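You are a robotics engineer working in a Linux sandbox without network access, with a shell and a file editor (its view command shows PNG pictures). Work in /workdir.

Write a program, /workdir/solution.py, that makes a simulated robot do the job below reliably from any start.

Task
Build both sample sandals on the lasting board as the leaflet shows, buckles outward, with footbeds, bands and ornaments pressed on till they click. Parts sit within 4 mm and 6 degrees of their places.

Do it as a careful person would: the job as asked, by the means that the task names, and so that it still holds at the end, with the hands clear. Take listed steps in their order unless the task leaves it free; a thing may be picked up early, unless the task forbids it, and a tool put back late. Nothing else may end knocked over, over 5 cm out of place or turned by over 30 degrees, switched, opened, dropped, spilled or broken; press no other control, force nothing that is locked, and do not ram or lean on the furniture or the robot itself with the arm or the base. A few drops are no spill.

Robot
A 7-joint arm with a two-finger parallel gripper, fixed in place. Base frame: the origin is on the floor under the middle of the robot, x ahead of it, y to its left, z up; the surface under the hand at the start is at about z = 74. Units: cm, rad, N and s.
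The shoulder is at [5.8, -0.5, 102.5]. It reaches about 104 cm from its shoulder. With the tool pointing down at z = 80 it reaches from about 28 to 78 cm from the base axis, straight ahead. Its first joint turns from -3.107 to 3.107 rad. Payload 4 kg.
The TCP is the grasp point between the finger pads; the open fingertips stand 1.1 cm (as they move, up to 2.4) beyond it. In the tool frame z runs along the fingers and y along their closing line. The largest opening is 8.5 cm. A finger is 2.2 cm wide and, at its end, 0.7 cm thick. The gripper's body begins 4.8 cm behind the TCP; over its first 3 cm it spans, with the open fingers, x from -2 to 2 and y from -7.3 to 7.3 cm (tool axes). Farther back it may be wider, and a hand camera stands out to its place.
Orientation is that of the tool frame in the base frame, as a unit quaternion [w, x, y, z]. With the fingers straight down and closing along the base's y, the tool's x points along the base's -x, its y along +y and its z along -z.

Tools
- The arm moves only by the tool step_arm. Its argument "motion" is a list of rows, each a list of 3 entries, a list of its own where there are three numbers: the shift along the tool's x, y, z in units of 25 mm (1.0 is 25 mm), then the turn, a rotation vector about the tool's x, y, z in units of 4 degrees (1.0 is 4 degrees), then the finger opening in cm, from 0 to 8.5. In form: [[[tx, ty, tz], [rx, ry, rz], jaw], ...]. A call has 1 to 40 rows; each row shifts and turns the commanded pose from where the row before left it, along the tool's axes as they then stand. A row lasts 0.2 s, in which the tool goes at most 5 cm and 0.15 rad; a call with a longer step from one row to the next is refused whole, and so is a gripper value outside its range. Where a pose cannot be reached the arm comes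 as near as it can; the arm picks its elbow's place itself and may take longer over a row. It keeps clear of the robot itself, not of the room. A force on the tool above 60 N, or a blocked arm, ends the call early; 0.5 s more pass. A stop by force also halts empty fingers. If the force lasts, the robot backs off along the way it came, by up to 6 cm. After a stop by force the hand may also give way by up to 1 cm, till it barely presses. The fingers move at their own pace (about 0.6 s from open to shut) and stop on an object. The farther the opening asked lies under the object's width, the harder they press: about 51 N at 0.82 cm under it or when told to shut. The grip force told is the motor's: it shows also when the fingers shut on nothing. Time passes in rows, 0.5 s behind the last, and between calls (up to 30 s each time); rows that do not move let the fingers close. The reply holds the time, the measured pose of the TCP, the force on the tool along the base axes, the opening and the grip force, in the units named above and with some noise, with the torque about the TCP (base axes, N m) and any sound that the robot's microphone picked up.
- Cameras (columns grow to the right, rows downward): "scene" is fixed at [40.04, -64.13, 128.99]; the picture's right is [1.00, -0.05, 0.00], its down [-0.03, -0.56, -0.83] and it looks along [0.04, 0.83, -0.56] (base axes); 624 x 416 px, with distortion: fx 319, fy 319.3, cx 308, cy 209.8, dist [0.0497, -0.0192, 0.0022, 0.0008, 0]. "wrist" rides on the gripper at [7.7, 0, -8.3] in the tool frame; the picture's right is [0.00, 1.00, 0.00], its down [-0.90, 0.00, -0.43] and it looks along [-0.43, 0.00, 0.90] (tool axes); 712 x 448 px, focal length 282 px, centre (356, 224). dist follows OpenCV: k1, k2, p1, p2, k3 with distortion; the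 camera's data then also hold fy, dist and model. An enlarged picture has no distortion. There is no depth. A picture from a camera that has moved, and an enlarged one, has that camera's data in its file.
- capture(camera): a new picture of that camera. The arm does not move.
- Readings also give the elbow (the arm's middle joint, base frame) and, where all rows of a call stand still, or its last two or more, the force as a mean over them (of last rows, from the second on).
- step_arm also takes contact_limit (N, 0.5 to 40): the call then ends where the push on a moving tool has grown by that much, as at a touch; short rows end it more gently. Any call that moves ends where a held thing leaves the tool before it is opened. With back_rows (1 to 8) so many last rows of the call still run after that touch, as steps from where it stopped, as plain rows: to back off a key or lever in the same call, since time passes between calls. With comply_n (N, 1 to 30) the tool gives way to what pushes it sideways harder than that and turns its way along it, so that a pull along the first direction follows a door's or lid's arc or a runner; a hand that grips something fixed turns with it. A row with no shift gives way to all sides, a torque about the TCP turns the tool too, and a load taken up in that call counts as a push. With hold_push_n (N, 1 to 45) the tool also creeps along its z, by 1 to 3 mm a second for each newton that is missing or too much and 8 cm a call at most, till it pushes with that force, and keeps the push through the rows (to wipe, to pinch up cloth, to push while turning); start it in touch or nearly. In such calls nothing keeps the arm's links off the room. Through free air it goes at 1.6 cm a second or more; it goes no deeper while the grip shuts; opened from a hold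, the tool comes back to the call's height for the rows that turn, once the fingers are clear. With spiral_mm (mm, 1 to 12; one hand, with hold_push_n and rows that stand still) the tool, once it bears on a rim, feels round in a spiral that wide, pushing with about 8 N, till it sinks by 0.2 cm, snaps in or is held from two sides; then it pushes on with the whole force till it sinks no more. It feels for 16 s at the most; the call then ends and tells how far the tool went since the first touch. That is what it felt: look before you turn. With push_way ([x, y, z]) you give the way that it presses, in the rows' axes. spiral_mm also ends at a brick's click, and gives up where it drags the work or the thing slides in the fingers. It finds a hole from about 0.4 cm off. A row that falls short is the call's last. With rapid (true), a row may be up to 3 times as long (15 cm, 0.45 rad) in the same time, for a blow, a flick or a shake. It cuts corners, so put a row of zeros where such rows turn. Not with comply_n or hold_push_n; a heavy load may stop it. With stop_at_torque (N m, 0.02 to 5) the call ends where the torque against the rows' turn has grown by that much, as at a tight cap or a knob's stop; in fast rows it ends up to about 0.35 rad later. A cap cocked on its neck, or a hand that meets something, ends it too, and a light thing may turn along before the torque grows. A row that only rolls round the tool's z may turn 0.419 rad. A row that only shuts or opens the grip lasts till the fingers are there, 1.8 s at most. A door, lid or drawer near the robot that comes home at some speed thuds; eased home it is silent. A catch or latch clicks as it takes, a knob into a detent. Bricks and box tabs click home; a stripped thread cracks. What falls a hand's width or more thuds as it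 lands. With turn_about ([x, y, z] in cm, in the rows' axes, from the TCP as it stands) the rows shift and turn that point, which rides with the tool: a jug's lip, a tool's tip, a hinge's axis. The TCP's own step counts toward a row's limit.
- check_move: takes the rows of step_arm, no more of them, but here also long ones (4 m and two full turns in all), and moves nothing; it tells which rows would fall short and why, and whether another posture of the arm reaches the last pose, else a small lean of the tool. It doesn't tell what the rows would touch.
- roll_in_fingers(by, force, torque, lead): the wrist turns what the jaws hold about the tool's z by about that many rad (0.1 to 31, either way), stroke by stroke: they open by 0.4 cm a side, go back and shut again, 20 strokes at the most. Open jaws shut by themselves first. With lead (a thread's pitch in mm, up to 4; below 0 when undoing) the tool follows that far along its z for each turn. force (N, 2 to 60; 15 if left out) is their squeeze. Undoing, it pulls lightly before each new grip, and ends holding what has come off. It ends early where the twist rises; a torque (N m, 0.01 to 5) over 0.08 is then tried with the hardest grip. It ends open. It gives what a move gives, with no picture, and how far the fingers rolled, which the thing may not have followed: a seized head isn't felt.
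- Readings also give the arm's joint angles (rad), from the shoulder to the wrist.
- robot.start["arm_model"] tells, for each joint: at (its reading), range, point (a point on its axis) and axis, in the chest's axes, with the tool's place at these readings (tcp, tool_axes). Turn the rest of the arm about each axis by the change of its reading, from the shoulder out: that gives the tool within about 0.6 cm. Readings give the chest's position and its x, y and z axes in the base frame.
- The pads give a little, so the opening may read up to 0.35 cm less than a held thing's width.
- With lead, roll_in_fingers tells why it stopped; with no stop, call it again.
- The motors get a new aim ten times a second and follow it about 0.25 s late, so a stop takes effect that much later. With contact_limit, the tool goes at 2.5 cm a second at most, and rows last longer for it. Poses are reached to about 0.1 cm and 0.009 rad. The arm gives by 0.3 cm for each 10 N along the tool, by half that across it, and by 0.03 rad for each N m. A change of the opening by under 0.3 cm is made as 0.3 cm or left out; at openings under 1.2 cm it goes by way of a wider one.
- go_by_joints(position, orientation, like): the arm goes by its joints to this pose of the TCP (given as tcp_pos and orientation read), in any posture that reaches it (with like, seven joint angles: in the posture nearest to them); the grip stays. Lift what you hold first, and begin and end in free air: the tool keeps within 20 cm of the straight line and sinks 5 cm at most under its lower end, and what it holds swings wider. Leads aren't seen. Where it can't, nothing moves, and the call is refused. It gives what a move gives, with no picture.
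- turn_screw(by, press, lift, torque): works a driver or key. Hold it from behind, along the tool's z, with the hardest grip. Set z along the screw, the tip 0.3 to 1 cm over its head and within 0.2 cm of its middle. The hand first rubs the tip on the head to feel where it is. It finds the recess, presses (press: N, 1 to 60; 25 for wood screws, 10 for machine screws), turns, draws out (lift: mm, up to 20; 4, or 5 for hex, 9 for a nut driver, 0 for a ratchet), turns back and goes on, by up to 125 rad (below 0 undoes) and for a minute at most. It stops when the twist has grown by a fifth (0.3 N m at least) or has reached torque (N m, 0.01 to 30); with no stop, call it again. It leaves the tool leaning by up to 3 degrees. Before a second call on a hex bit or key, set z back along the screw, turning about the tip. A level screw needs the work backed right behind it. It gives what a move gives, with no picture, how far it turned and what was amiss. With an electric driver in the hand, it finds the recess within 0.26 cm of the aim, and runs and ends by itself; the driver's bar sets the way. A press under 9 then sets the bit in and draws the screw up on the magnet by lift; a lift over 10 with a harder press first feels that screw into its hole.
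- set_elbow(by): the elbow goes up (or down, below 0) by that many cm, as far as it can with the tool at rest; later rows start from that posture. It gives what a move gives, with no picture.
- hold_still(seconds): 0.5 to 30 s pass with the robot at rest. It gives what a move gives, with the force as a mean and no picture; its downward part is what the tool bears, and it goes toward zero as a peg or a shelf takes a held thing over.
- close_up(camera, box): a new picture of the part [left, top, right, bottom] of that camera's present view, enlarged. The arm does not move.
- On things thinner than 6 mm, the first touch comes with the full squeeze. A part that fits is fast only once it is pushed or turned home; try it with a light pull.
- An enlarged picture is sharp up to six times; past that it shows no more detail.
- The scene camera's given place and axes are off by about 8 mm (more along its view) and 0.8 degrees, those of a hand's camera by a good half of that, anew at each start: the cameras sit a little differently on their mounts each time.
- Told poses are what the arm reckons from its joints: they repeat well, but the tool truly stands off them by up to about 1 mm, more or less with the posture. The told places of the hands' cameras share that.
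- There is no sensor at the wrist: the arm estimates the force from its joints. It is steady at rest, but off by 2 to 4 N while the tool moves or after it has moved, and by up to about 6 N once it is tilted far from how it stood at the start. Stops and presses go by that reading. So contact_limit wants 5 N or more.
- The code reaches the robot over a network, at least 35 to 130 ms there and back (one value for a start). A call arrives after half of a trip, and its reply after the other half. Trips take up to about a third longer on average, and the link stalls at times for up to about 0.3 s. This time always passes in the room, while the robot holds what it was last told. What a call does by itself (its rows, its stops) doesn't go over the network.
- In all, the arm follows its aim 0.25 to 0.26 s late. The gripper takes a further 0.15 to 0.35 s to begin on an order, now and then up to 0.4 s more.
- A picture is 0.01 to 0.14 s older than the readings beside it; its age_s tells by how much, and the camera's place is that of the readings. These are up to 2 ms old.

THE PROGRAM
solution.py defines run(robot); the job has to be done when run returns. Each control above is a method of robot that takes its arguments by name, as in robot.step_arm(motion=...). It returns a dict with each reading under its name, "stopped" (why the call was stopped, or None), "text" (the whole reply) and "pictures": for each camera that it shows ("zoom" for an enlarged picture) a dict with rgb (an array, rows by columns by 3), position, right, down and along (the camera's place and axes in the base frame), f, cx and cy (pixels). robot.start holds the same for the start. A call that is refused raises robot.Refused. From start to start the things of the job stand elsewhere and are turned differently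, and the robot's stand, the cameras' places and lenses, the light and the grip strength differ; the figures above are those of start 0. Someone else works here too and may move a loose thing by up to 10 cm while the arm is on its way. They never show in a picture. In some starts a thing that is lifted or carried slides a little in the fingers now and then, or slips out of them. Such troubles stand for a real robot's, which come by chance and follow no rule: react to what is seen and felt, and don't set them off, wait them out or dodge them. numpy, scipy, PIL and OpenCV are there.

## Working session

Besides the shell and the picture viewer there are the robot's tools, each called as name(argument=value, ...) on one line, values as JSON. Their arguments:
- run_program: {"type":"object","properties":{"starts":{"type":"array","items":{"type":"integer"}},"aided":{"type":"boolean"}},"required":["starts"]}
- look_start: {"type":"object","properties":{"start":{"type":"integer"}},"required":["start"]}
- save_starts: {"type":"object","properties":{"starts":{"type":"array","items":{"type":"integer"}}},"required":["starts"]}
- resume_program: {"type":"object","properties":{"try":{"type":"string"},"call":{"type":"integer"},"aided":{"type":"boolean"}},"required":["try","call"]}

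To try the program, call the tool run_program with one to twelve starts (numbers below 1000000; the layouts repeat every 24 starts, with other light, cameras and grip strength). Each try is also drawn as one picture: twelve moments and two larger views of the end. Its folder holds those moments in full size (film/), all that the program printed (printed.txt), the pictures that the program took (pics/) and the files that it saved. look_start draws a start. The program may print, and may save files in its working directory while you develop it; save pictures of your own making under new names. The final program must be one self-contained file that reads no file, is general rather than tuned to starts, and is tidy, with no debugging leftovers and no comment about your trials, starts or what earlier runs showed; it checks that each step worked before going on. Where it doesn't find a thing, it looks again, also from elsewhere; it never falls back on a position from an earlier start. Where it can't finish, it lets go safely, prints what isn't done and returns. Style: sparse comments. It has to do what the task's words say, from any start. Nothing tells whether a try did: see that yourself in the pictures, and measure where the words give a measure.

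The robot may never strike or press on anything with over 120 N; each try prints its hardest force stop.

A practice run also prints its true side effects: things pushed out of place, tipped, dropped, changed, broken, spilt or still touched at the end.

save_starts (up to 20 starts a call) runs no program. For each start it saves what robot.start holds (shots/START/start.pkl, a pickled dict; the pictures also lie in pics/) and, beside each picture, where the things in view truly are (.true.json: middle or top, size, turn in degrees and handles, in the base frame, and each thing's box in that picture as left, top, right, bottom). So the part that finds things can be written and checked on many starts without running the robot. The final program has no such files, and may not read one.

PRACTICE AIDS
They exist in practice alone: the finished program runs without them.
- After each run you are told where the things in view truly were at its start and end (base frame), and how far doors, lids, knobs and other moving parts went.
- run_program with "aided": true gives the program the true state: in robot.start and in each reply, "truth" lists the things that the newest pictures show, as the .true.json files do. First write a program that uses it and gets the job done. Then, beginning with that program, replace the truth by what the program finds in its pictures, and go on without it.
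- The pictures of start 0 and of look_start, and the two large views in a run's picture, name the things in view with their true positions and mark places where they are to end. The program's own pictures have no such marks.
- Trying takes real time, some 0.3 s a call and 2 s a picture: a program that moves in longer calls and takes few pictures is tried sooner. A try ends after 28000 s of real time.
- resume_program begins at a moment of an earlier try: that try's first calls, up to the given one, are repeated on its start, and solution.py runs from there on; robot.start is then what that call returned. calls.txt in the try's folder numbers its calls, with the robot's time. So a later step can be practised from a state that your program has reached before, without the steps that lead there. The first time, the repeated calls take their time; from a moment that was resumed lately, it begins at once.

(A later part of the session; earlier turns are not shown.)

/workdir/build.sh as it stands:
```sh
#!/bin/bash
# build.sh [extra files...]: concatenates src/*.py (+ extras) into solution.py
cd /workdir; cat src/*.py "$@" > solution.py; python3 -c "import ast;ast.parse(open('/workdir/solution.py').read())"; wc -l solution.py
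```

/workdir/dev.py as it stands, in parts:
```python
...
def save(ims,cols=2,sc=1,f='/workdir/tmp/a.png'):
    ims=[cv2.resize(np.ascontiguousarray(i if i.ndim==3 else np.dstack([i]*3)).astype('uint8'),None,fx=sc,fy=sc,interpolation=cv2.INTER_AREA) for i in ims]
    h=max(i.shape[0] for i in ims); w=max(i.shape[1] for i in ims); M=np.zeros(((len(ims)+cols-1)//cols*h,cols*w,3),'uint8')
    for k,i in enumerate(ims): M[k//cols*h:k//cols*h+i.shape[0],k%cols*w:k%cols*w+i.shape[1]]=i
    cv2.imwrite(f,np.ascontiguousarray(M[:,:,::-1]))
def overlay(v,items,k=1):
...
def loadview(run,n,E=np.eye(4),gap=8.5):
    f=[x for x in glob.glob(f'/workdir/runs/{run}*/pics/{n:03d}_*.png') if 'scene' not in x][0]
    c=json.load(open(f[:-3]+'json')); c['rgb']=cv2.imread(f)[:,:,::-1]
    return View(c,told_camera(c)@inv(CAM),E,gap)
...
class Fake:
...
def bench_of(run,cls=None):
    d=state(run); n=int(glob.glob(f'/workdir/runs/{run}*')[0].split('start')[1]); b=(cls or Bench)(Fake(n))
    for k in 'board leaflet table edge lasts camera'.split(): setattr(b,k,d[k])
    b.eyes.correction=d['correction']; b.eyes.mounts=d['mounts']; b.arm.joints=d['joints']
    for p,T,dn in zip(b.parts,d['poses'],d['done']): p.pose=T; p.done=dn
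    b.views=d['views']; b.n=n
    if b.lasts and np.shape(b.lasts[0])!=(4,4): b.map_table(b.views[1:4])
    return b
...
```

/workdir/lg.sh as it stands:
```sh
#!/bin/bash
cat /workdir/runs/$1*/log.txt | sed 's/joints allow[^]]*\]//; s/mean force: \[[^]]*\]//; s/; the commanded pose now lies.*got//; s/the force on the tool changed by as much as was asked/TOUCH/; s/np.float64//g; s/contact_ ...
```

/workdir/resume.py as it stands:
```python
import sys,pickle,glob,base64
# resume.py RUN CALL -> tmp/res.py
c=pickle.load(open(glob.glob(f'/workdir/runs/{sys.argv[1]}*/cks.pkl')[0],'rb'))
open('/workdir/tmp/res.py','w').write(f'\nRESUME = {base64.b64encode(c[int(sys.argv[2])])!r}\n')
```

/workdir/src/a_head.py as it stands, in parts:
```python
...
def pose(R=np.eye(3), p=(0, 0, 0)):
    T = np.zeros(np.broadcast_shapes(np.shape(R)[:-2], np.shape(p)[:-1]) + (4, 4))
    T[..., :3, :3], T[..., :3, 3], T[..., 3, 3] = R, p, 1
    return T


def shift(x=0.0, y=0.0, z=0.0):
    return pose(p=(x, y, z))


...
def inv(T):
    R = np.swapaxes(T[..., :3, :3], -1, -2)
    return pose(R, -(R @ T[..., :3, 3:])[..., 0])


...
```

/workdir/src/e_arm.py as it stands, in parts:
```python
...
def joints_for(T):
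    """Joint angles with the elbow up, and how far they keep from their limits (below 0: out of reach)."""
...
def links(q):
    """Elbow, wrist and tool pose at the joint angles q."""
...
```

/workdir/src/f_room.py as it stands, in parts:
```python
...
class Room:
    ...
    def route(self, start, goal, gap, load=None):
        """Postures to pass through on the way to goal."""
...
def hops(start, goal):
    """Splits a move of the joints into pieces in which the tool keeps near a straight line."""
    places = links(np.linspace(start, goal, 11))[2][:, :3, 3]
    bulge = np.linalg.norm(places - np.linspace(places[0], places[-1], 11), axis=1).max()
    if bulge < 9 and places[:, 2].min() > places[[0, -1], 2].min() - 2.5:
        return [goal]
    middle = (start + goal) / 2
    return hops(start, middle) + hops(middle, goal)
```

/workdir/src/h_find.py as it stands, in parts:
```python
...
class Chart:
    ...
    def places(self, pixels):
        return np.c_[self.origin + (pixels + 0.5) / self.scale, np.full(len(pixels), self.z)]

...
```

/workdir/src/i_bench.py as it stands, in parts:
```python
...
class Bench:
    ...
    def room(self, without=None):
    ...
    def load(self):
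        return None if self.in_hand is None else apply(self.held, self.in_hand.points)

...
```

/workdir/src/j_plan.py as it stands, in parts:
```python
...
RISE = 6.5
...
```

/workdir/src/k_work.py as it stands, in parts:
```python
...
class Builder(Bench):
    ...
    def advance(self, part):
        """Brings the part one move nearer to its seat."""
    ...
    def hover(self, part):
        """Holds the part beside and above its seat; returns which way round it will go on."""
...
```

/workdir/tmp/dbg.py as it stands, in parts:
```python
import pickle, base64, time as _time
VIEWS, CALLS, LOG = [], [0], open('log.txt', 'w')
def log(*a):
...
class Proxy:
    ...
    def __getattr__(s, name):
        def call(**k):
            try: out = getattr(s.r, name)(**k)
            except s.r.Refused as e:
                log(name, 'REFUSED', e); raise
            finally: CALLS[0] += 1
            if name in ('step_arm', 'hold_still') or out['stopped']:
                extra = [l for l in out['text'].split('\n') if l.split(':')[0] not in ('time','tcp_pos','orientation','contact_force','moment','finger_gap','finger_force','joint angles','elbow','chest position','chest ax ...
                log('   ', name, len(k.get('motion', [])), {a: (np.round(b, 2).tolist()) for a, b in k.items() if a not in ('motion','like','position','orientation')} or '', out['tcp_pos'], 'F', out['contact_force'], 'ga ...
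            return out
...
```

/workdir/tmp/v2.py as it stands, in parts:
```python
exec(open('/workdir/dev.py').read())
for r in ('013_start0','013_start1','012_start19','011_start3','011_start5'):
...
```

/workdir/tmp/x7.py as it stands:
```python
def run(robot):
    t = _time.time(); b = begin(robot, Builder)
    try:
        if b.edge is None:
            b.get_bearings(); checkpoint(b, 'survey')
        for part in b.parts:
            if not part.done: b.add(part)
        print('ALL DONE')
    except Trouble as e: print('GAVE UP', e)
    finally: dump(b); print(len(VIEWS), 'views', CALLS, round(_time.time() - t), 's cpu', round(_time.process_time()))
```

```bash
cd /workdir; ./lg.sh 020 | grep -v '^\[[0-9]*\]  s \|view ' | cut -c1-200 | head -150
```

```text
[38] CHECKPOINT survey
[38] advance left outsole (62.83,10.40,74.00 y92.0 t0.0) direct 0.26 here 0.13 final 0.13
[38] pick [ 2.6  -0.18  2.19] width 5.59 lean 0.0
[41] sight (62.83,10.40,74.00 y92.0 t0.0) (62.78,10.46,74.00 y92.0 t0.0) 0.79
[48] in hand [0.25 0.04 -0.07 | -0.0 -0.2 0.4] 0.78
[48] in hand [0.31 0.03 -0.04 | -0.0 -1.0 0.4] 0.81
[48] base (61.85,27.97,74.01 y89.9 t0.2) [0.08 -0.03 0.01 | 0.0 -0.0 -0.0] 0.87
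[50] off goal [-0.02 0.02 0.07 | 0.0 -0.0 -0.1]
[51] touched [0.06 0.03 0.11]
[54] inspect [0.08 0.06 0.16 | -0.1 0.0 0.2] 0.68
[54] inspect [0.12 -0.10 0.14 | -0.1 -0.0 0.1] 0.86
[54] miss 0.17 0.15 False
[54] CHECKPOINT left outsole
[54] advance right outsole (62.00,45.78,74.00 y92.6 t0.0) direct 0.55 here 0.25 final 0.13
[54] pick [2.58 0.2  2.39] width 5.59 lean 14.0
[57] sight (62.00,45.78,74.00 y92.6 t0.0) (61.85,45.71,74.00 y92.9 t0.0) 0.82
[64] in hand [0.23 0.04 -0.08 | -0.0 0.1 0.2] 0.97
[64] base (61.93,27.94,74.02 y89.9 t0.2) [-0.03 0.01 0.02 | 0.0 -0.0 0.1] 1.0
[66] off goal [-0.02 0.00 0.04 | -0.1 0.0 0.2]
[67] touched [-0.01  0.07  0.14]
[70] inspect [0.01 0.11 0.07 | -0.1 -0.2 0.0] 0.85
[70] miss 0.12 0.12 False
[70] CHECKPOINT right outsole
[70] advance left midsole (72.33,58.82,74.00 y88.2 t0.0) direct inf here inf final 0.13
[70] drag (65.13,59.05,77.70 y-45.0 t156.0) [ -7.  -12.1   0. ] (62.72,52.48,74.00 y140.5 t0.0)
[73] sight (72.33,58.82,74.00 y88.2 t0.0) (72.38,59.06,74.00 y87.0 t0.0) 0.04
[73] sight (72.33,58.82,74.00 y88.2 t0.0) (70.67,60.20,74.00 y92.2 t0.0) 0.19
[73] TROUBLE it is not where it was
[74] CHECKPOINT left midsole
[77] advance left midsole (64.39,61.15,74.00 y88.4 t0.0) direct 3.39 here 1.59 final 0.13
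[77] drag (64.39,61.15,77.70 y-43.7 t156.0) [  2.4 -13.8   0. ] (66.82,47.37,74.00 y88.4 t0.0)
[80] sight (64.39,61.15,74.00 y88.4 t0.0) (64.52,61.10,74.00 y88.5 t0.0) 1.0
[88] CHECKPOINT left midsole
[88] advance left midsole (66.16,47.65,74.00 y142.4 t0.0) direct 0.92 here 0.4 final 0.13
[88] pick [ 2.52 -0.2   2.45] width 5.59 lean 21.0
[91] sight (66.16,47.65,74.00 y142.4 t0.0) (66.37,47.59,74.00 y142.3 t0.0) 1.0
[98] in hand [0.06 0.06 -0.02 | -0.0 0.0 0.2] 0.92
[98] base (61.90,27.95,74.04 y89.9 t0.2) [-0.02 0.01 -0.02 | 0.0 0.0 -0.0] 0.97
[100] off goal [0.00 0.05 0.03 | -0.0 0.2 0.3]
[101] touched [ 0.01 -0.05  1.18]
[104] guided [ 0.02  0.02 -0.08]
[107] inspect [-0.03 0.05 -0.04 | 0.1 0.0 -0.2] 0.89
[107] miss 0.09 0.05 False
[107] CHECKPOINT left midsole
[107] advance right midsole (70.56,0.27,74.00 y90.1 t0.0) direct 0.26 here 0.13 final 0.13
[107] pick [2.6  0.18 2.19] width 5.59 lean 0.0
[110] sight (70.56,0.27,74.00 y90.1 t0.0) (70.48,0.29,74.01 y90.0 t0.0) 0.83
[117] in hand [0.07 0.06 -0.10 | 0.0 -0.0 0.2] 0.9
[117] base (61.88,27.96,74.02 y89.9 t0.2) [0.06 -0.03 0.02 | -0.0 -0.0 -0.1] 0.84
[119] off goal [0.05 0.02 0.05 | -0.0 -0.1 0.1]
[120] touched [-0.03  0.03 -0.04]
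[123] inspect [-0.04 -0.01 -0.01 | -0.1 0.1 -0.1] 0.96
[123] miss 0.05 0.03 False
[123] CHECKPOINT right midsole
[123] advance left footbed (62.89,-18.55,74.00 y-36.7 t0.0) direct 0.26 here 0.13 final 0.13
[123] pick [ 2.6  -0.18  2.19] width 5.59 lean 0.0
[126] sight (62.89,-18.55,74.00 y-36.7 t0.0) (62.73,-18.33,74.01 y-36.6 t0.0) 0.93
[133] in hand [-0.03 0.05 -0.14 | 0.0 -0.1 0.7] 0.95
[133] base (62.03,22.67,76.53 y89.7 t0.2) [-0.00 0.03 -0.02 | 0.0 0.0 -0.1] 0.93
[135] off goal [-0.05 -0.02 0.08 | -0.1 0.1 0.2]
[136] touched [0.04 0.06 0.15]
[140] pressed [0.04 0.04 0.05]
[143] inspect [-0.02 0.03 0.06 | 0.0 -0.1 -0.1] 0.97
[143] miss 0.05 0.08 True
[143] CHECKPOINT left footbed
[143] advance right footbed (61.34,74.81,74.00 y45.7 t0.0) direct inf here inf final 0.13
[143] drag (55.67,79.02,77.52 y-32.2 t135.0) [  2.4 -13.8   0. ] (61.97,72.43,74.00 y152.2 t0.0)
[146] sight (61.34,74.81,74.00 y45.7 t0.0) (61.81,74.79,74.00 y45.7 t0.0) 0.8
[154] CHECKPOINT right footbed
[154] advance right footbed (65.04,67.56,74.00 y101.6 t0.0) direct 3.49 here 1.59 final 0.13
[154] drag (57.99,66.11,77.70 y-38.2 t156.0) [-2.5 -4.3  0. ] (61.25,66.09,74.00 y126.8 t0.0)
[157] sight (65.04,67.56,74.00 y101.6 t0.0) (65.21,67.49,74.00 y101.4 t0.0) 1.0
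[165] CHECKPOINT right footbed
[165] advance right footbed (62.34,64.22,74.00 y109.8 t0.0) direct 2.15 here 0.99 final 0.13
[165] pick [-5.31 -0.    2.  ] width 7.42 lean 21.0
[168] sight (62.34,64.22,74.00 y109.8 t0.0) (62.39,64.29,74.00 y109.9 t0.0) 0.93
[175] in hand [0.12 0.11 -0.06 | 0.1 -0.3 -0.3] 0.98
[175] base (61.92,33.23,76.51 y89.8 t0.1) [-0.06 0.03 0.01 | 0.0 -0.0 0.1] 0.55
[177] off goal [-0.00 -0.02 0.01 | -0.2 -0.2 -0.2]
[178] touched [0.05 0.05 0.1 ]
[183] pressed [ 0.12  0.08 -0.22]
[186] inspect [0.06 0.05 -0.00 | 0.1 -0.2 -0.1] 0.8
[186] miss 0.1 0.04 False
[198] inspect [0.07 -0.01 0.04 | 0.1 -0.0 -0.2] 0.97
[198] miss 0.09 0.05 True
[198] CHECKPOINT right footbed
[198] advance left instep band (34.04,3.50,75.10 y-126.0 t90.0) direct inf here 0.58 final 0.0
[198] pick [1.51 0.   2.95] width 4.7 lean -32.0
[201] sight (34.04,3.50,75.10 y-126.0 t90.0) (34.06,3.39,75.10 y-126.2 t90.0) 0.96
[206] put down (60.00,-14.00,74.00 y180.0 t0.0)
[209] in hand [-0.02 0.01 -0.01 | -0.2 0.2 -0.2] 0.81
[214] CHECKPOINT left instep band
[214] advance left instep band (60.00,-14.00,74.00 y180.0 t0.0) direct 0.0 here 0.0 final 0.0
[214] pick [-0.01  0.    3.09] width 4.7 lean 2.0
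[220] sight (60.00,-14.00,74.00 y180.0 t0.0) (59.95,-13.92,74.00 y179.7 t0.0) 0.97
[227] in hand [-0.05 0.08 -0.03 | 0.2 0.2 0.1] 0.92
[227] base (62.01,22.73,77.58 y89.6 t0.1) [0.00 -0.01 -0.01 | -0.0 -0.0 0.1] 0.81
[229] off goal [0.02 0.02 -0.03 | 0.1 0.3 0.0]
[230] touched [ 0.06 -0.01  0.01]
[233] pressed [ 0.06  0.02 -0.13]
[236] inspect [-0.01 -0.02 -0.13 | 0.4 -0.0 180.0] 0.93
[236] miss 0.03 0.13 True
[236] CHECKPOINT left instep band
[236] advance right instep band (43.35,65.29,75.10 y-75.4 t90.0) direct inf here 0.08 final 0.0
[236] pick [1.49 0.   0.84] width 4.7 lean -16.0
[240] sight (43.35,65.29,75.10 y-75.4 t90.0) (43.26,65.39,75.10 y-75.6 t90.0) 0.96
[245] put down (34.55,59.32,75.10 y75.0 t90.0)
[245] go_by_joints REFUSED it found no way there; nothing moved
[246] TROUBLE the arm refused a move: it found no way there; nothing moved
[247] CHECKPOINT right instep band
[256] advance right instep band (43.38,65.41,75.10 y-76.6 t90.0) direct inf here 0.12 final 0.0
[256] pick [1.51 0.   0.7 ] width 4.7 lean -20.0
[259] sight (43.38,65.41,75.10 y-76.6 t90.0) (43.32,65.55,75.10 y-76.8 t90.0) 0.95
[264] put down (34.55,59.32,75.10 y75.0 t90.0)
[264] go_by_joints REFUSED it found no way there; nothing moved
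[265] TROUBLE the arm refused a move: it found no way there; nothing moved
[266] CHECKPOINT right instep band
[275] advance right instep band (43.41,65.58,75.10 y-77.6 t90.0) direct inf here 0.12 final 0.0
[275] pick [1.51 0.   0.7 ] width 4.7 lean -20.0
[278] sight (43.41,65.58,75.10 y-77.6 t90.0) (43.34,65.71,75.09 y-77.9 t90.0) 0.95
[283] put down (34.55,59.32,75.10 y75.0 t90.0)
[283] go_by_joints REFUSED it found no way there; nothing moved
[284] TROUBLE the arm refused a move: it found no way there; nothing moved
[285] CHECKPOINT right instep band
[294] advance right instep band (43.50,65.75,75.10 y-78.5 t90.0) direct inf here 0.12 final 0.0
[294] pick [1.51 0.   0.7 ] width 4.7 lean -20.0
[297] sight (43.50,65.75,75.10 y-78.5 t90.0) (43.44,65.89,75.09 y-78.8 t90.0) 0.94
[302] put down (34.55,59.32,75.10 y75.0 t90.0)
[302] go_by_joints REFUSED it found no way there; nothing moved
[303] TROUBLE the arm refused a move: it found no way there; nothing moved
[304] CHECKPOINT right instep band
[313] advance right instep band (43.58,65.95,75.10 y-79.9 t90.0) direct inf here 0.12 final 0.0
[313] pick [1.51 0.   0.7 ] width 4.7 lean -20.0
[316] sight (43.58,65.95,75.10 y-79.9 t90.0) (43.53,66.09,75.09 y-80.2 t90.0) 0.94
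[321] put down (34.55,59.32,75.10 y75.0 t90.0)
[321] go_by_joints REFUSED it found no way there; nothing moved
[322] TROUBLE the arm refused a move: it found no way there; nothing moved
[323] CHECKPOINT right instep band
[332] advance right instep band (43.57,66.15,75.10 y-81.5 t90.0) direct inf here 0.23 final 0.0
[332] pick [1.51 0.   0.7 ] width 4.7 lean -20.0
[335] sight (43.57,66.15,75.10 y-81.5 t90.0) (43.55,66.27,75.09 y-81.8 t90.0) 0.94
[340] put down (34.55,59.32,75.10 y75.0 t90.0)
[340] go_by_joints REFUSED it found no way there; nothing moved
[341] TROUBLE the arm refused a move: it found no way there; nothing moved
[342] CHECKPOINT right instep band
[351] advance right instep band (43.60,66.29,75.10 y-82.9 t90.0) direct inf here 0.24 final 0.0
[351] pick [1.53 0.   0.41] width 4.7 lean -28.0
[354] sight (43.60,66.29,75.10 y-82.9 t90.0) (43.50,66.41,75.09 y-83.2 t90.0) 0.99
[359] put down (34.55,59.32,75.10 y75.0 t90.0)
[359] go_by_joints REFUSED it found no way there; nothing moved
```

View /workdir/runs/020_start0/film.png

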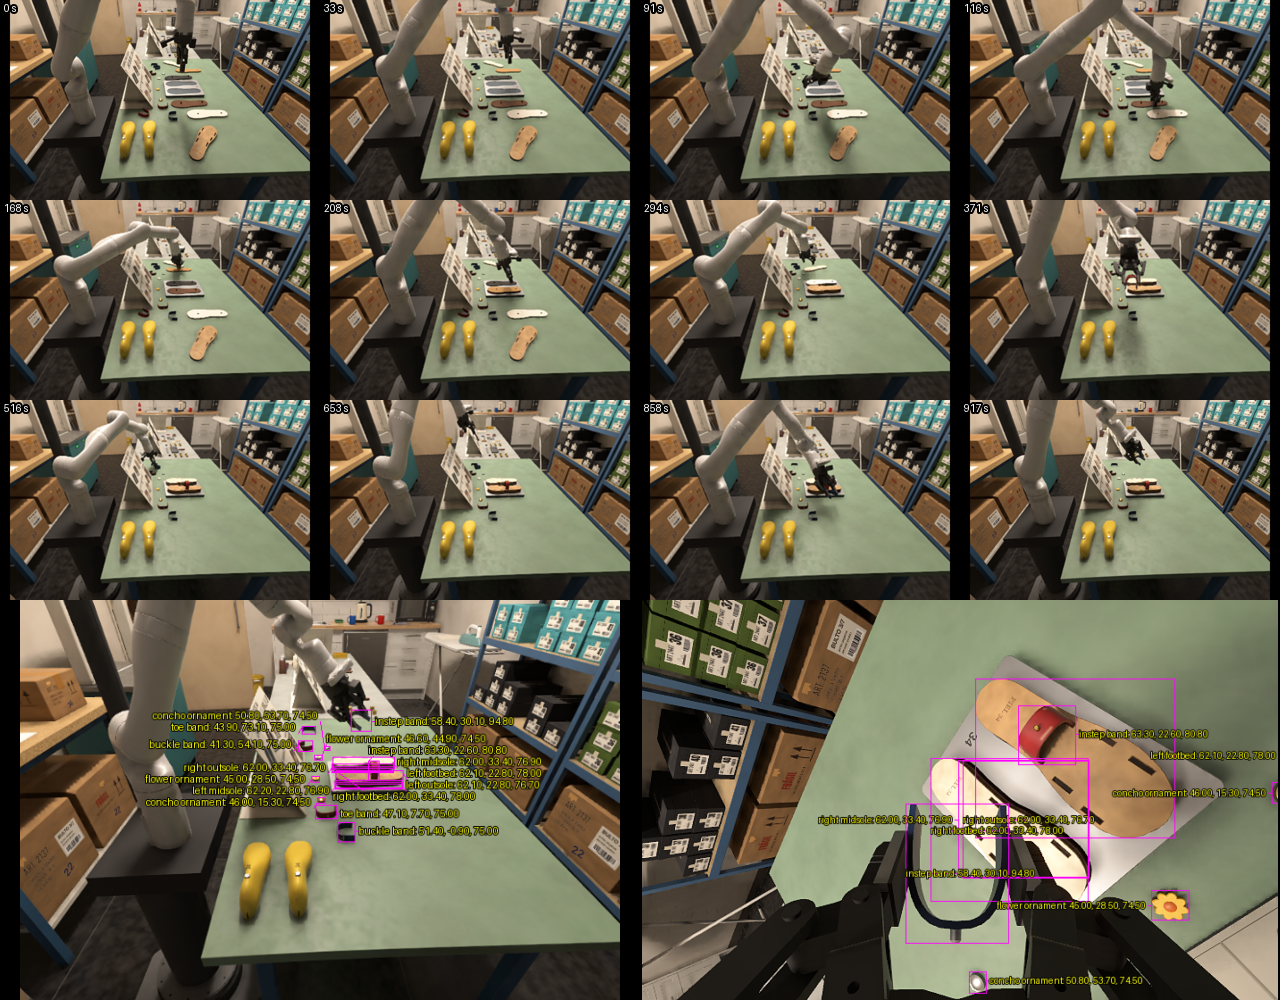

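```bash
cd /workdir; sed -n 240,252p runs/020_start0/calls.txt | cut -c1-330; ./lg.sh 020 | grep -v '^\[[0-9]*\]  s \|view ' | cut -c1-200 | tail -n +151; tail -8 runs/020_start0/calls.txt | cut -c1-330
```

```text
240 433.1 s close_up
241 434.1 s step_arm
242 435.2 s step_arm
243 437.1 s step_arm
244 438.7 s step_arm
245 440.2 s step_arm
246 441.2 s step_arm
247 442.4 s go_by_joints
248 445.7 s step_arm
249 447.3 s step_arm
250 448.6 s step_arm
251 450.2 s step_arm
252 458.6 s go_by_joints
[360] TROUBLE the arm refused a move: it found no way there; nothing moved
[361] CHECKPOINT right instep band
[370] advance right instep band (43.73,66.45,75.10 y-83.8 t90.0) direct inf here 0.24 final 0.0
[370] pick [1.53 0.   0.41] width 4.7 lean -28.0
[373] sight (43.73,66.45,75.10 y-83.8 t90.0) (43.61,66.57,75.09 y-84.1 t90.0) 0.99
[378] put down (34.55,59.32,75.10 y75.0 t90.0)
[378] go_by_joints REFUSED it found no way there; nothing moved
[379] TROUBLE the arm refused a move: it found no way there; nothing moved
[380] CHECKPOINT right instep band
[389] advance right instep band (43.79,66.56,75.10 y-84.7 t90.0) direct inf here 0.24 final 0.0
[389] pick [1.53 0.   0.41] width 4.7 lean -28.0
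[392] sight (43.79,66.56,75.10 y-84.7 t90.0) (43.75,66.74,75.09 y-84.9 t90.0) 0.99
[397] put down (34.55,59.32,75.10 y75.0 t90.0)
[397] go_by_joints REFUSED it found no way there; nothing moved
[398] TROUBLE the arm refused a move: it found no way there; nothing moved
[399] CHECKPOINT right instep band
[408] advance right instep band (43.93,66.76,75.10 y-85.8 t90.0) direct inf here 0.24 final 0.0
[408] pick [1.53 0.   0.41] width 4.7 lean -28.0
[411] sight (43.93,66.76,75.10 y-85.8 t90.0) (43.88,66.91,75.09 y-86.0 t90.0) 0.99
[416] put down (63.32,3.71,75.10 y30.0 t90.0)
[416] go_by_joints REFUSED it found no way there; nothing moved
[417] TROUBLE the arm refused a move: it found no way there; nothing moved
[418] CHECKPOINT right instep band
[427] advance right instep band (44.00,66.86,75.10 y-86.7 t90.0) direct inf here 0.31 final 0.0
[427] pick [1.51 0.   0.28] width 4.7 lean -32.0
[430] sight (44.00,66.86,75.10 y-86.7 t90.0) (43.92,67.05,75.09 y-87.0 t90.0) 1.0
[435] put down (63.32,3.71,75.10 y30.0 t90.0)
[439] in hand [-0.20 0.09 0.07 | 0.7 -0.3 0.4] 0.96
[444] CHECKPOINT right instep band
[444] advance right instep band (63.32,3.71,75.10 y30.0 t90.0) direct 2.09 here 0.0 final 0.0
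[444] pick [1.29 0.   3.27] width 4.7 lean 52.0
[449] sight (63.32,3.71,75.10 y30.0 t90.0) (63.28,3.89,75.10 y30.2 t90.0) 0.94
[455] go_by_joints REFUSED it found no way there; nothing moved
[456] TROUBLE the arm refused a move: it found no way there; nothing moved
[456] CHECKPOINT right instep band
[466] advance right instep band (63.14,3.73,75.10 y28.6 t90.0) direct 2.09 here 0.0 final 0.0
[466] pick [1.29 0.   3.27] width 4.7 lean 52.0
[469] sight (63.14,3.73,75.10 y28.6 t90.0) (63.14,3.77,75.10 y28.7 t90.0) 0.95
[475] go_by_joints REFUSED it found no way there; nothing moved
[476] TROUBLE the arm refused a move: it found no way there; nothing moved
[476] CHECKPOINT right instep band
[486] advance right instep band (63.01,3.67,75.10 y27.6 t90.0) direct 2.09 here 0.0 final 0.0
[486] pick [1.29 0.   3.27] width 4.7 lean 52.0
[489] sight (63.01,3.67,75.10 y27.6 t90.0) (63.01,3.78,75.10 y27.9 t90.0) 0.94
[495] go_by_joints REFUSED it found no way there; nothing moved
[496] TROUBLE the arm refused a move: it found no way there; nothing moved
[496] CHECKPOINT right instep band
476 907.5 s go_by_joints
477 907.5 s close_up
478 908.4 s step_arm
479 909.4 s step_arm
480 911.3 s step_arm
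481 912.9 s step_arm
482 914.4 s step_arm
483 916.8 s go_by_joints
```

```bash
cd /workdir; python - <<'E'
import re
s=open('tmp/dbg.py').read()
s=s.replace("""            try: out = getattr(s.r, name)(**k)
            except s.r.Refused as e:
                log(name, 'REFUSED', e); raise
            finally: CALLS[0] += 1
""","""            if name == 'go_by_joints': log('    swing', np.round(LAST[0], 2).tolist(), '->', np.round(k['like'], 2).tolist(), np.round(k['position'], 1).tolist())
            try: out = getattr(s.r, name)(**k)
            except s.r.Refused as e:
                log(name, 'REFUSED', e); raise
            CALLS[0] += 1
            LAST[0] = out.get('joint angles', LAST[0])
""").replace("VIEWS, CALLS, LOG = [], [0], open('log.txt', 'w')","VIEWS, CALLS, LAST, LOG = [], [0], [0], open('log.txt', 'w')")
open('tmp/dbg.py','w').write(s)
E
cat > tmp/q1.py <<'E'
exec(open('/workdir/dev.py').read())
def log(*a): print(*a)
def show(T): return ''
def from_ck(run,call,cls):
    d=pickle.loads(pickle.load(open(glob.glob(f'/workdir/runs/{run}*/cks.pkl')[0],'rb'))[call]); n=int(glob.glob(f'/workdir/runs/{run}*')[0].split('start')[1]); b=cls(Fake(n))
    for k in 'board leaflet table edge lasts camera'.split(): setattr(b,k,d[k])
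    b.eyes.correction=d['correction']; b.eyes.mounts=d['mounts']; b.arm.joints=d['joints']
    for p,T,dn in zip(b.parts,d['poses'],d['done']): p.pose=T; p.done=dn
    return b
class Sim(Builder):
    def go(s,T):
        for j in s.room().route(s.arm.joints,joints_for(T)[0],s.arm.gap,s.load()):
            print('   hop',j.round(2),links(j)[2][:3,3].round(1), 'slack',joints_for(links(j)[2])[1].round(2)); s.arm.joints=j
    def pick(s,p,k):
        s.go(shift(z=RISE)@p.pose@p.grasps[k]); s.in_hand=p; s.held=inv(p.grasps[k]); s.width=s.arm.gap=p.widths[k]; print('picked')
    def put_down(s,pl): s.go(shift(z=4)@pl@inv(s.held))
    def mount(s,p): s.hover(p)
for call in (236,399,418,444):
    b=from_ck('020',call,Sim); p=b.parts[7]; b.advance(p)
E
python tmp/q1.py
```

```text
advance right instep band  direct inf here 0.08 final 0.0
   hop [1.13 1.19 0.   0.55 0.23 1.23 2.21] [44.2 65.5 83.1] slack 0.25
picked
   hop [ 1.01  1.13  0.    0.78 -0.27  1.33 -1.19] [33.7 59.5 80.6] slack 0.48
advance right instep band  direct inf here 0.24 final 0.0
   hop [1.22 1.19 0.   0.62 0.48 1.15 1.85] [44.2 66.8 83.1] slack 0.32
picked
   hop [0.55 0.98 0.   0.8  0.05 1.29 0.53] [65.  34.1 88.3] slack 0.5
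   hop [-0.13  0.78 -0.    0.97 -0.39  1.42 -0.79] [67.   3.5 98.2] slack 0.53
   hop [-0.13  1.08 -0.    0.97 -0.39  1.42 -0.79] [63.1  4.1 80.6] slack 0.53
advance right instep band  direct inf here 0.24 final 0.0
   hop [1.22 1.21 0.   0.58 0.48 1.18 1.84] [44.3 66.9 83.1] slack 0.28
picked
   hop [0.55 0.99 0.   0.78 0.05 1.3  0.52] [65.1 34.3 88.4] slack 0.48
   hop [-0.13  0.78 -0.    0.97 -0.39  1.42 -0.79] [67.   3.5 98.2] slack 0.53
   hop [-0.13  1.08 -0.    0.97 -0.39  1.42 -0.79] [63.1  4.1 80.6] slack 0.53
advance right instep band  direct 2.09 here 0.0 final 0.0
   hop [-0.15  1.05 -0.    0.82 -0.42  1.65 -0.83] [63.3  3.8 87.9] slack 0.3
   hop [ 0.21  0.99  0.    1.21  0.35  1.36 -1.63] [56.2 -0.2 80.3] slack 0.59
   hop [ 0.57  0.93  0.    1.61  1.12  1.06 -2.43] [61.7  6.5 82.9] slack 0.42
picked
   hop [ 0.73  0.48  0.    1.76  0.89  0.56 -2.43] [57.9 29.5 95.8] slack 0.42
   hop [0.7  0.8  0.   1.57 1.08 0.47 1.51] [64.8 33.4 84.8] slack 0.35
```

```bash
cd /workdir; python - <<'E'
s=open('src/f_room.py').read()
s=s.replace("""    if bulge < 9 and places[:, 2].min() > places[[0, -1], 2].min() - 2.5:""","""    if bulge < 9 and places[:, 2].min() > places[[0, -1], 2].min() - 2.5 and np.abs(goal - start).max() < 2.4:""")
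open('src/f_room.py','w').write(s)
E
python resume.py 020 236; ./build.sh tmp/dbg.py tmp/res.py tmp/x7.py
```

```text
1773 solution.py
```

resume_program(try="020_start0", call=236)

```text
start 0: the program ran to its end; ended at 1248 s after 462 calls; force stops 0; side effects: none; picture: runs/021_start0/film.png
truly, at the start (base frame, cm): left outsole middle [63.0, 10.5, 75.1], turned 92.0 degrees; left midsole middle [72.7, 58.9, 74.5], turned 88.0 degrees; right outsole middle [62.1, 45.8, 75.1], turned 93.0 degrees; right midsole middle [70.6, 0.4, 74.5], turned 90.0 degrees; left footbed middle [62.9, -18.4, 74.5], turned -37.0 degrees; toe band middle [47.1, 7.7, 75.0], turned 7.0 degrees; flower ornament middle [46.6, 44.9, 74.5], turned -92.0 degrees; buckle band middle [41.3, 54.1, 75.0], turned -56.0 degrees; instep band middle [36.6, 1.7, 75.1], turned 54.0 degrees; concho ornament middle [46.0, 15.3, 74.5], turned 112.0 degrees; right footbed middle [61.8, 74.9, 74.5], turned 46.0 degrees; toe band middle [43.9, 73.1, 75.0], turned 171.0 degrees; flower ornament middle [45.0, 28.5, 74.5], turned 168.0 degrees; buckle band middle [51.4, -0.9, 75.0], turned -91.0 degrees; instep band middle [46.4, 66.1, 75.1], turned 105.0 degrees; concho ornament middle [50.8, 53.7, 74.5], turned -17.0 degrees
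truly, at the end (base frame, cm): left outsole middle [62.0, 22.8, 76.7], turned 89.0 degrees; left midsole middle [62.1, 22.8, 76.9], turned 89.0 degrees; right outsole middle [62.0, 33.4, 76.7], turned 90.0 degrees; right midsole middle [62.0, 33.4, 76.9], turned 90.0 degrees; left footbed middle [62.0, 22.8, 78.0], turned 89.0 degrees; toe band middle [55.4, 23.1, 79.8], turned 89.0 degrees; flower ornament middle [55.4, 23.1, 81.8], turned -136.0 degrees; buckle band middle [59.3, 22.7, 80.1], turned -91.0 degrees; instep band middle [63.2, 22.6, 80.8], turned -91.0 degrees; concho ornament middle [63.2, 22.6, 83.8], turned 96.0 degrees; right footbed middle [62.0, 33.4, 78.0], turned 90.0 degrees; toe band middle [55.3, 33.2, 79.8], turned 89.0 degrees; flower ornament middle [55.3, 33.2, 81.8], turned 135.0 degrees; buckle band middle [59.2, 33.5, 80.1], turned 90.0 degrees; instep band middle [63.2, 33.5, 80.8], turned 90.0 degrees; concho ornament middle [63.2, 33.5, 83.8], turned -18.0 degrees
right instep band: the arm refused a move: it found no way there; nothing moved
right instep band: the arm refused a move: it found no way there; nothing moved
right instep band: the arm refused a move: it found no way there; nothing moved
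right instep band: the arm refused a move: it found no way there; nothing moved
right instep band: the arm refused a move: it found no way there; nothing moved
right instep band: the arm refused a move: it found no way there; nothing moved
right instep band: the arm refused a move: it found no way there; nothing moved
right instep band: the arm refused a move: it found no way there; nothing moved
right instep band: the arm refused a move: it found no way there; nothing moved
ALL DONE
64 views [689] 782 s cpu 32
```

```bash
cd /workdir; ./lg.sh 021 | grep -B1 REFUSED | grep swing | cut -c1-200; ./lg.sh 021 | grep -v '^\[[0-9]*\]  s \|view \|swing' | cut -c1-200 | tail -n +50
```

```text
[248]     swing [1.12, 1.2, -0.03, 0.54, 0.26, 1.24, 2.2] -> [1.07, 1.16, -0.02, 0.66, -0.01, 1.29, 0.5] [39.1, 62.0, 80.7]
[268]     swing [1.14, 1.16, -0.03, 0.65, 0.33, 1.14, 2.12] -> [1.06, 1.13, -0.02, 0.66, 0.0, 1.31, 0.46] [39.4, 61.4, 82.5]
[288]     swing [1.14, 1.17, -0.04, 0.62, 0.35, 1.16, 2.1] -> [1.06, 1.13, -0.02, 0.65, 0.01, 1.32, 0.45] [39.3, 61.5, 82.5]
[308]     swing [1.15, 1.18, -0.04, 0.61, 0.34, 1.18, 2.08] -> [1.06, 1.14, -0.02, 0.64, 0.01, 1.33, 0.44] [39.3, 61.5, 82.5]
[328]     swing [1.16, 1.19, -0.02, 0.57, 0.32, 1.2, 2.07] -> [1.07, 1.15, -0.01, 0.62, -0.0, 1.34, 0.44] [39.3, 61.6, 82.5]
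[348]     swing [1.16, 1.2, -0.02, 0.54, 0.34, 1.23, 2.05] -> [1.07, 1.18, -0.01, 0.64, -0.0, 1.3, 0.44] [39.2, 61.7, 80.0]
[368]     swing [1.16, 1.22, -0.02, 0.5, 0.33, 1.25, 2.04] -> [1.07, 1.19, -0.01, 0.62, -0.0, 1.32, 0.44] [39.3, 61.9, 80.0]
[388]     swing [1.16, 1.24, -0.05, 0.47, 0.36, 1.28, 2.02] -> [1.07, 1.2, -0.03, 0.6, 0.01, 1.33, 0.43] [39.2, 62.0, 79.9]
[406]     swing [1.22, 1.18, -0.01, 0.64, 0.49, 1.14, 1.84] -> [1.07, 1.15, -0.0, 0.63, 0.02, 1.32, 0.37] [40.1, 61.7, 82.4]
[369] CHECKPOINT right instep band
[379] advance right instep band (43.50,66.31,75.10 y-82.5 t90.0) direct inf here 0.24 final 0.0
[379] pick [1.51 0.   0.7 ] width 4.7 lean -20.0
[383] sight (43.50,66.31,75.10 y-82.5 t90.0) (43.44,66.48,75.09 y-82.8 t90.0) 0.95
[388] put down (34.55,59.32,75.10 y75.0 t90.0)
[388] go_by_joints REFUSED it found no way there; nothing moved
[388] TROUBLE the arm refused a move: it found no way there; nothing moved
[389] CHECKPOINT right instep band
[398] advance right instep band (43.51,66.49,75.10 y-84.2 t90.0) direct inf here 0.24 final 0.0
[398] pick [1.53 0.   0.41] width 4.7 lean -28.0
[401] sight (43.51,66.49,75.10 y-84.2 t90.0) (43.43,66.64,75.09 y-84.5 t90.0) 0.99
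[406] put down (34.55,59.32,75.10 y75.0 t90.0)
[406] go_by_joints REFUSED it found no way there; nothing moved
[406] TROUBLE the arm refused a move: it found no way there; nothing moved
[407] CHECKPOINT right instep band
[416] advance right instep band (43.57,66.61,75.10 y-84.9 t90.0) direct inf here 0.24 final 0.0
[416] pick [1.53 0.   0.41] width 4.7 lean -28.0
[419] sight (43.57,66.61,75.10 y-84.9 t90.0) (43.52,66.76,75.09 y-85.1 t90.0) 1.0
[424] put down (63.32,3.71,75.10 y30.0 t90.0)
[428] in hand [-0.12 0.08 0.03 | 0.7 -0.3 0.8] 0.99
[433] CHECKPOINT right instep band
[433] advance right instep band (63.32,3.71,75.10 y30.0 t90.0) direct 2.09 here 0.0 final 0.0
[433] pick [1.29 0.   3.27] width 4.7 lean 52.0
[438] sight (63.32,3.71,75.10 y30.0 t90.0) (63.32,3.82,75.10 y30.1 t90.0) 0.92
[447] in hand [0.02 0.05 -0.03 | -0.5 0.0 0.6] 0.9
[447] base (61.93,33.25,77.57 y89.7 t0.0) [-0.17 0.28 -0.04 | 0.0 -0.1 -0.1] 0.93
[449] off goal [0.02 -0.01 0.03 | 0.2 -0.1 0.1]
[450] touched [ 0.08 -0.05  0.04]
[454] pressed [ 0.15 -0.09 -0.13]
[457] inspect [0.07 -0.06 -0.19 | -0.0 0.2 179.8] 0.98
[457] miss 0.1 0.2 True
[457] CHECKPOINT right instep band
[457] advance left buckle band (43.02,55.32,75.00 y-56.4 t90.0) direct inf here 0.0 final 0.0
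[457] pick [-1.24  0.    1.59] width 5.77 lean 4.0
[460] sight (43.02,55.32,75.00 y-56.4 t90.0) (43.11,55.28,75.00 y-56.5 t90.0) 0.88
[465] put down (36.15,60.00,75.00 y-90.0 t90.0)
[467] in hand [0.02 0.08 -0.04 | 0.1 -0.3 0.1] 0.9
[472] CHECKPOINT left buckle band
[472] advance left buckle band (36.15,60.00,75.00 y-90.0 t90.0) direct inf here 0.0 final 0.0
[472] pick [-1.45  0.    2.85] width 5.77 lean -32.0
[476] sight (36.15,60.00,75.00 y-90.0 t90.0) (35.94,60.20,74.99 y-90.3 t90.0) 0.79
[481] put down (40.00,60.00,74.00 y90.0 t0.0)
[484] in hand [-0.14 0.06 -0.01 | -0.1 -0.0 -0.3] 0.73
[484] in hand [-0.14 0.06 -0.01 | -0.1 -0.0 -0.3] 0.73
[489] CHECKPOINT left buckle band
[489] advance left buckle band (40.00,60.00,74.00 y90.0 t0.0) direct 0.0 here 0.0 final 0.0
[489] pick [0.  0.  2.9] width 5.77 lean 2.0
[494] sight (40.00,60.00,74.00 y90.0 t0.0) (39.99,60.16,74.00 y89.6 t0.0) 0.72
[502] in hand [-0.08 0.07 -0.05 | 0.1 -0.1 0.3] 0.77
[502] in hand [-0.08 0.07 -0.05 | 0.1 -0.1 0.3] 0.77
[502] base (62.01,22.72,77.56 y89.7 t0.1) [0.00 0.01 -0.01 | -0.0 0.0 -0.0] 0.94
[504] off goal [-0.01 0.04 0.00 | 0.1 0.2 0.2]
[505] touched [0.08 0.02 0.06]
[508] pressed [ 0.11  0.03 -0.08]
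[511] inspect [-0.05 -0.02 -0.07 | -0.0 -0.0 -0.2] 0.7
[511] inspect [-0.05 -0.02 -0.08 | -0.0 -0.0 -0.3] 0.71
[511] miss 0.06 0.08 True
[511] CHECKPOINT left buckle band
[511] advance right buckle band (53.56,-0.92,75.00 y-91.1 t90.0) direct inf here 0.0 final 0.0
[511] pick [-1.24  0.    1.59] width 5.77 lean 4.0
[514] sight (53.56,-0.92,75.00 y-91.1 t90.0) (53.60,-0.98,75.01 y-91.3 t90.0) 0.9
[519] put down (62.56,-4.07,75.00 y-165.0 t90.0)
[521] in hand [0.01 0.08 -0.06 | 0.1 -0.4 0.1] 0.96
[526] CHECKPOINT right buckle band
[526] advance right buckle band (62.56,-4.07,75.00 y-165.0 t90.0) direct 2.17 here 0.0 final 0.0
[526] pick [-1.26  0.    3.11] width 5.77 lean 52.0
[529] sight (62.56,-4.07,75.00 y-165.0 t90.0) (62.58,-3.98,75.00 y-165.0 t90.0) 0.89
[538] in hand [0.05 0.07 0.01 | -0.2 -0.1 0.4] 0.96
[538] base (61.76,33.54,77.53 y89.7 t0.1) [-0.02 -0.07 0.01 | -0.0 -0.1 0.1] 0.89
[540] off goal [0.06 -0.06 0.03 | -0.0 0.0 -0.1]
[541] touched [ 0.03 -0.06  0.07]
[544] pressed [ 0.1  -0.03 -0.09]
[547] inspect [-0.01 -0.00 -0.14 | -0.3 0.0 -0.0] 0.87
[547] miss 0.02 0.15 True
[547] CHECKPOINT right buckle band
[547] advance left toe band (46.76,9.69,75.00 y-173.0 t90.0) direct 2.79 here 0.0 final 0.0
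[547] pick [1.28 0.   3.03] width 6.08 lean 48.0
[552] sight (46.76,9.69,75.00 y-173.0 t90.0) (46.76,9.67,75.00 y-172.7 t90.0) 0.95
[562] in hand [0.05 0.08 -0.06 | 0.0 -0.3 -0.0] 0.94
[562] base (62.01,22.73,77.55 y89.7 t0.2) [-0.07 0.27 0.00 | -0.0 -0.1 -0.3] 0.71
[564] off goal [0.08 -0.04 -0.00 | -0.1 0.1 0.1]
[565] touched [-0.04  0.04  0.01]
[569] pressed [ 0.02  0.02 -0.25]
[572] inspect [0.00 -0.05 -0.22 | -0.3 0.3 -0.2] 0.72
[572] inspect [0.18 -0.08 -0.11 | -0.0 0.1 -0.3] 0.94
[572] miss 0.22 0.11 True
[572] CHECKPOINT left toe band
[572] advance right toe band (43.50,71.07,75.00 y-8.8 t90.0) direct inf here 0.24 final 0.0
[572] pick [1.39 0.   0.54] width 6.08 lean 28.0
[577] sight (43.50,71.07,75.00 y-8.8 t90.0) (43.55,71.11,75.00 y-8.6 t90.0) 0.96
[582] put down (62.00,7.65,75.00 y180.0 t90.0)
[586] in hand [-0.01 0.08 -0.05 | 0.1 0.2 0.1] 0.98
[591] CHECKPOINT right toe band
[591] advance right toe band (62.00,7.65,75.00 y180.0 t90.0) direct 2.17 here 0.0 final 0.0
[591] pick [1.22 0.   3.06] width 6.08 lean 52.0
[596] sight (62.00,7.65,75.00 y180.0 t90.0) (61.99,7.63,75.00 y-179.8 t90.0) 0.97
[605] in hand [0.05 0.08 -0.04 | 0.0 -0.2 0.1] 0.95
[605] base (61.74,33.46,77.54 y89.8 t0.2) [-0.01 0.02 -0.01 | -0.0 -0.0 -0.1] 0.86
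[607] off goal [0.04 0.04 0.06 | -0.1 0.1 0.0]
[608] touched [ 0.06 -0.03  0.07]
[612] pressed [ 0.1  -0.05 -0.14]
[615] inspect [-0.01 -0.02 -0.07 | 0.0 -0.3 179.8] 0.97
[615] miss 0.04 0.08 True
[615] CHECKPOINT right toe band
[615] advance left concho (45.90,15.31,74.00 y89.9 t0.0) direct 0.0 here 0.0 final 0.0
[615] pick [0.   0.   2.58] width 2.4 lean -0.0
[619] sight (45.90,15.31,74.00 y89.9 t0.0) (45.93,15.28,74.00 y89.8 t0.0) 0.92
[626] in hand [0.02 0.06 -0.02 | -0.0 -0.1 0.0] 0.89
[626] base (63.15,22.80,77.83 y89.3 t0.2) [0.03 -0.23 -0.01 | -0.0 0.0 -0.2] 0.91
[628] off goal [-0.05 0.02 0.01 | 0.0 -0.1 -0.2]
[629] touched [0.02 0.01 0.12]
[631] pressed [-0.02  0.    0.02]
[634] inspect [-0.00 0.00 0.12 | -0.1 0.2 -14.8] 0.98
[634] miss 0.01 0.13 True
[634] CHECKPOINT left concho
[634] advance right concho (50.60,53.65,74.00 y89.8 t0.0) direct 0.0 here 0.0 final 0.0
[634] pick [0.   0.   2.58] width 2.4 lean 0.0
[637] sight (50.60,53.65,74.00 y89.8 t0.0) (50.71,53.63,74.00 y90.2 t0.0) 0.79
[644] in hand [-0.03 0.04 0.08 | 0.0 0.1 -0.0] 0.94
[644] base (63.00,33.62,77.74 y-90.5 t0.2) [-0.09 0.17 0.01 | -0.0 -0.0 -0.2] 0.85
[646] off goal [-0.03 0.01 0.04 | 0.2 0.0 -0.0]
[647] touched [ 0.04 -0.03  0.11]
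[650] pressed [-0.   -0.03  0.03]
[653] inspect [-0.01 0.03 0.16 | 0.1 -0.2 -179.8] 0.99
[653] miss 0.03 0.16 True
[653] CHECKPOINT right concho
[653] advance left flower (46.44,44.88,74.00 y88.1 t0.0) direct 0.0 here 0.0 final 0.0
[653] pick [0.   0.   2.57] width 2.7 lean -0.0
[656] sight (46.44,44.88,74.00 y88.1 t0.0) (46.49,44.84,74.00 y87.8 t0.0) 1.0
[663] in hand [-0.03 0.08 0.03 | 0.0 -0.1 -0.0] 0.91
[663] base (55.17,23.13,77.85 y-91.1 t0.1) [-0.08 0.08 0.01 | 0.0 -0.0 0.1] 0.78
[665] off goal [0.00 0.01 -0.01 | 0.1 -0.2 -0.3]
[666] touched [0.04 0.03 0.06]
[668] pressed [ 0.03  0.06 -0.03]
[671] inspect [0.03 -0.01 0.03 | -0.3 0.2 135.1] 0.99
[671] miss 0.03 0.03 True
[671] CHECKPOINT left flower
[671] advance right flower (44.84,28.48,74.00 y122.9 t0.0) direct 0.0 here 0.0 final 0.0
[671] pick [0.   0.   2.57] width 2.7 lean -0.0
[674] sight (44.84,28.48,74.00 y122.9 t0.0) (44.90,28.44,74.00 y122.6 t0.0) 0.99
[681] in hand [-0.05 0.07 0.02 | 0.0 -0.1 -0.0] 0.93
[681] base (55.19,33.16,77.85 y-90.6 t0.2) [-0.08 0.10 0.02 | -0.0 -0.0 -0.1] 0.88
[683] off goal [0.00 -0.01 0.06 | -0.2 -0.2 -0.3]
[684] touched [0.02 0.03 0.04]
[686] pressed [-0.02  0.02 -0.08]
[689] inspect [0.02 -0.02 -0.00 | 0.0 0.2 -179.9] 0.99
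[689] miss 0.03 0.0 True
[689] CHECKPOINT right flower
```

View /workdir/runs/021_start0/film.png

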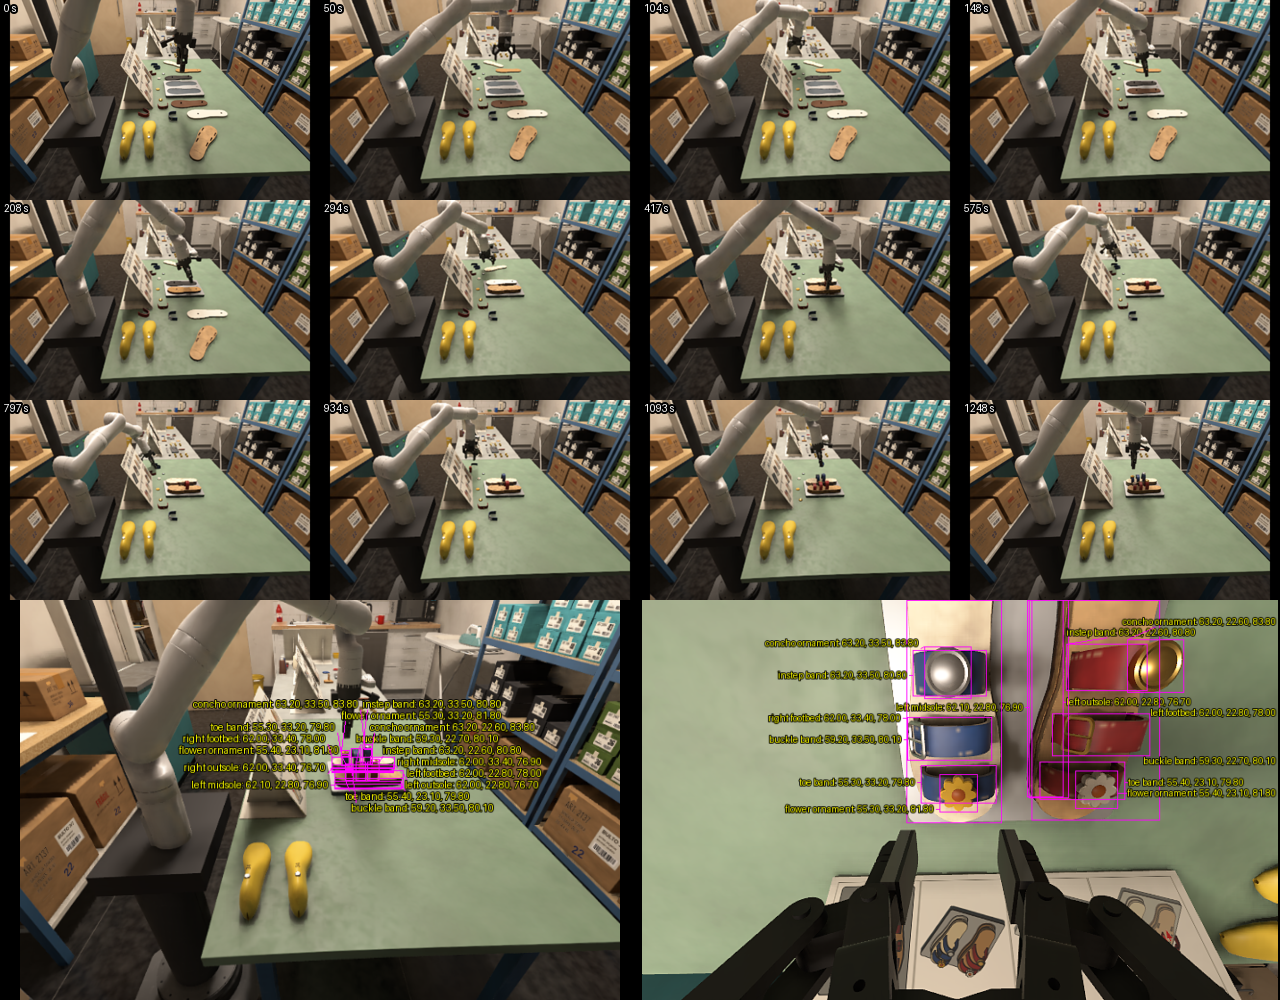

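```bash
cd /workdir; cat > tmp/q2.py <<'E'
exec(open('/workdir/dev.py').read())
b=bench_of('021'); V={v.call:v for v in b.views}; print(list(V))
d=bench_of('020'); 
p=b.parts[8]
ims=[overlay(V[k],[]) for k in (460,476,494,511,514,547)]
save(ims,2,0.9)
E
python tmp/q2.py
```

```text
[243, 257, 259, 263, 277, 279, 283, 297, 299, 303, 317, 319, 323, 337, 339, 343, 357, 359, 363, 377, 379, 383, 396, 398, 401, 414, 416, 419, 428, 438, 447, 457, 460, 467, 476, 484, 494, 502, 511, 514, 521, 529, 538, 547, 552, 562, 572, 577, 586, 596, 605, 615, 619, 626, 634, 637, 644, 653, 656, 663, 671, 674, 681, 689]
```

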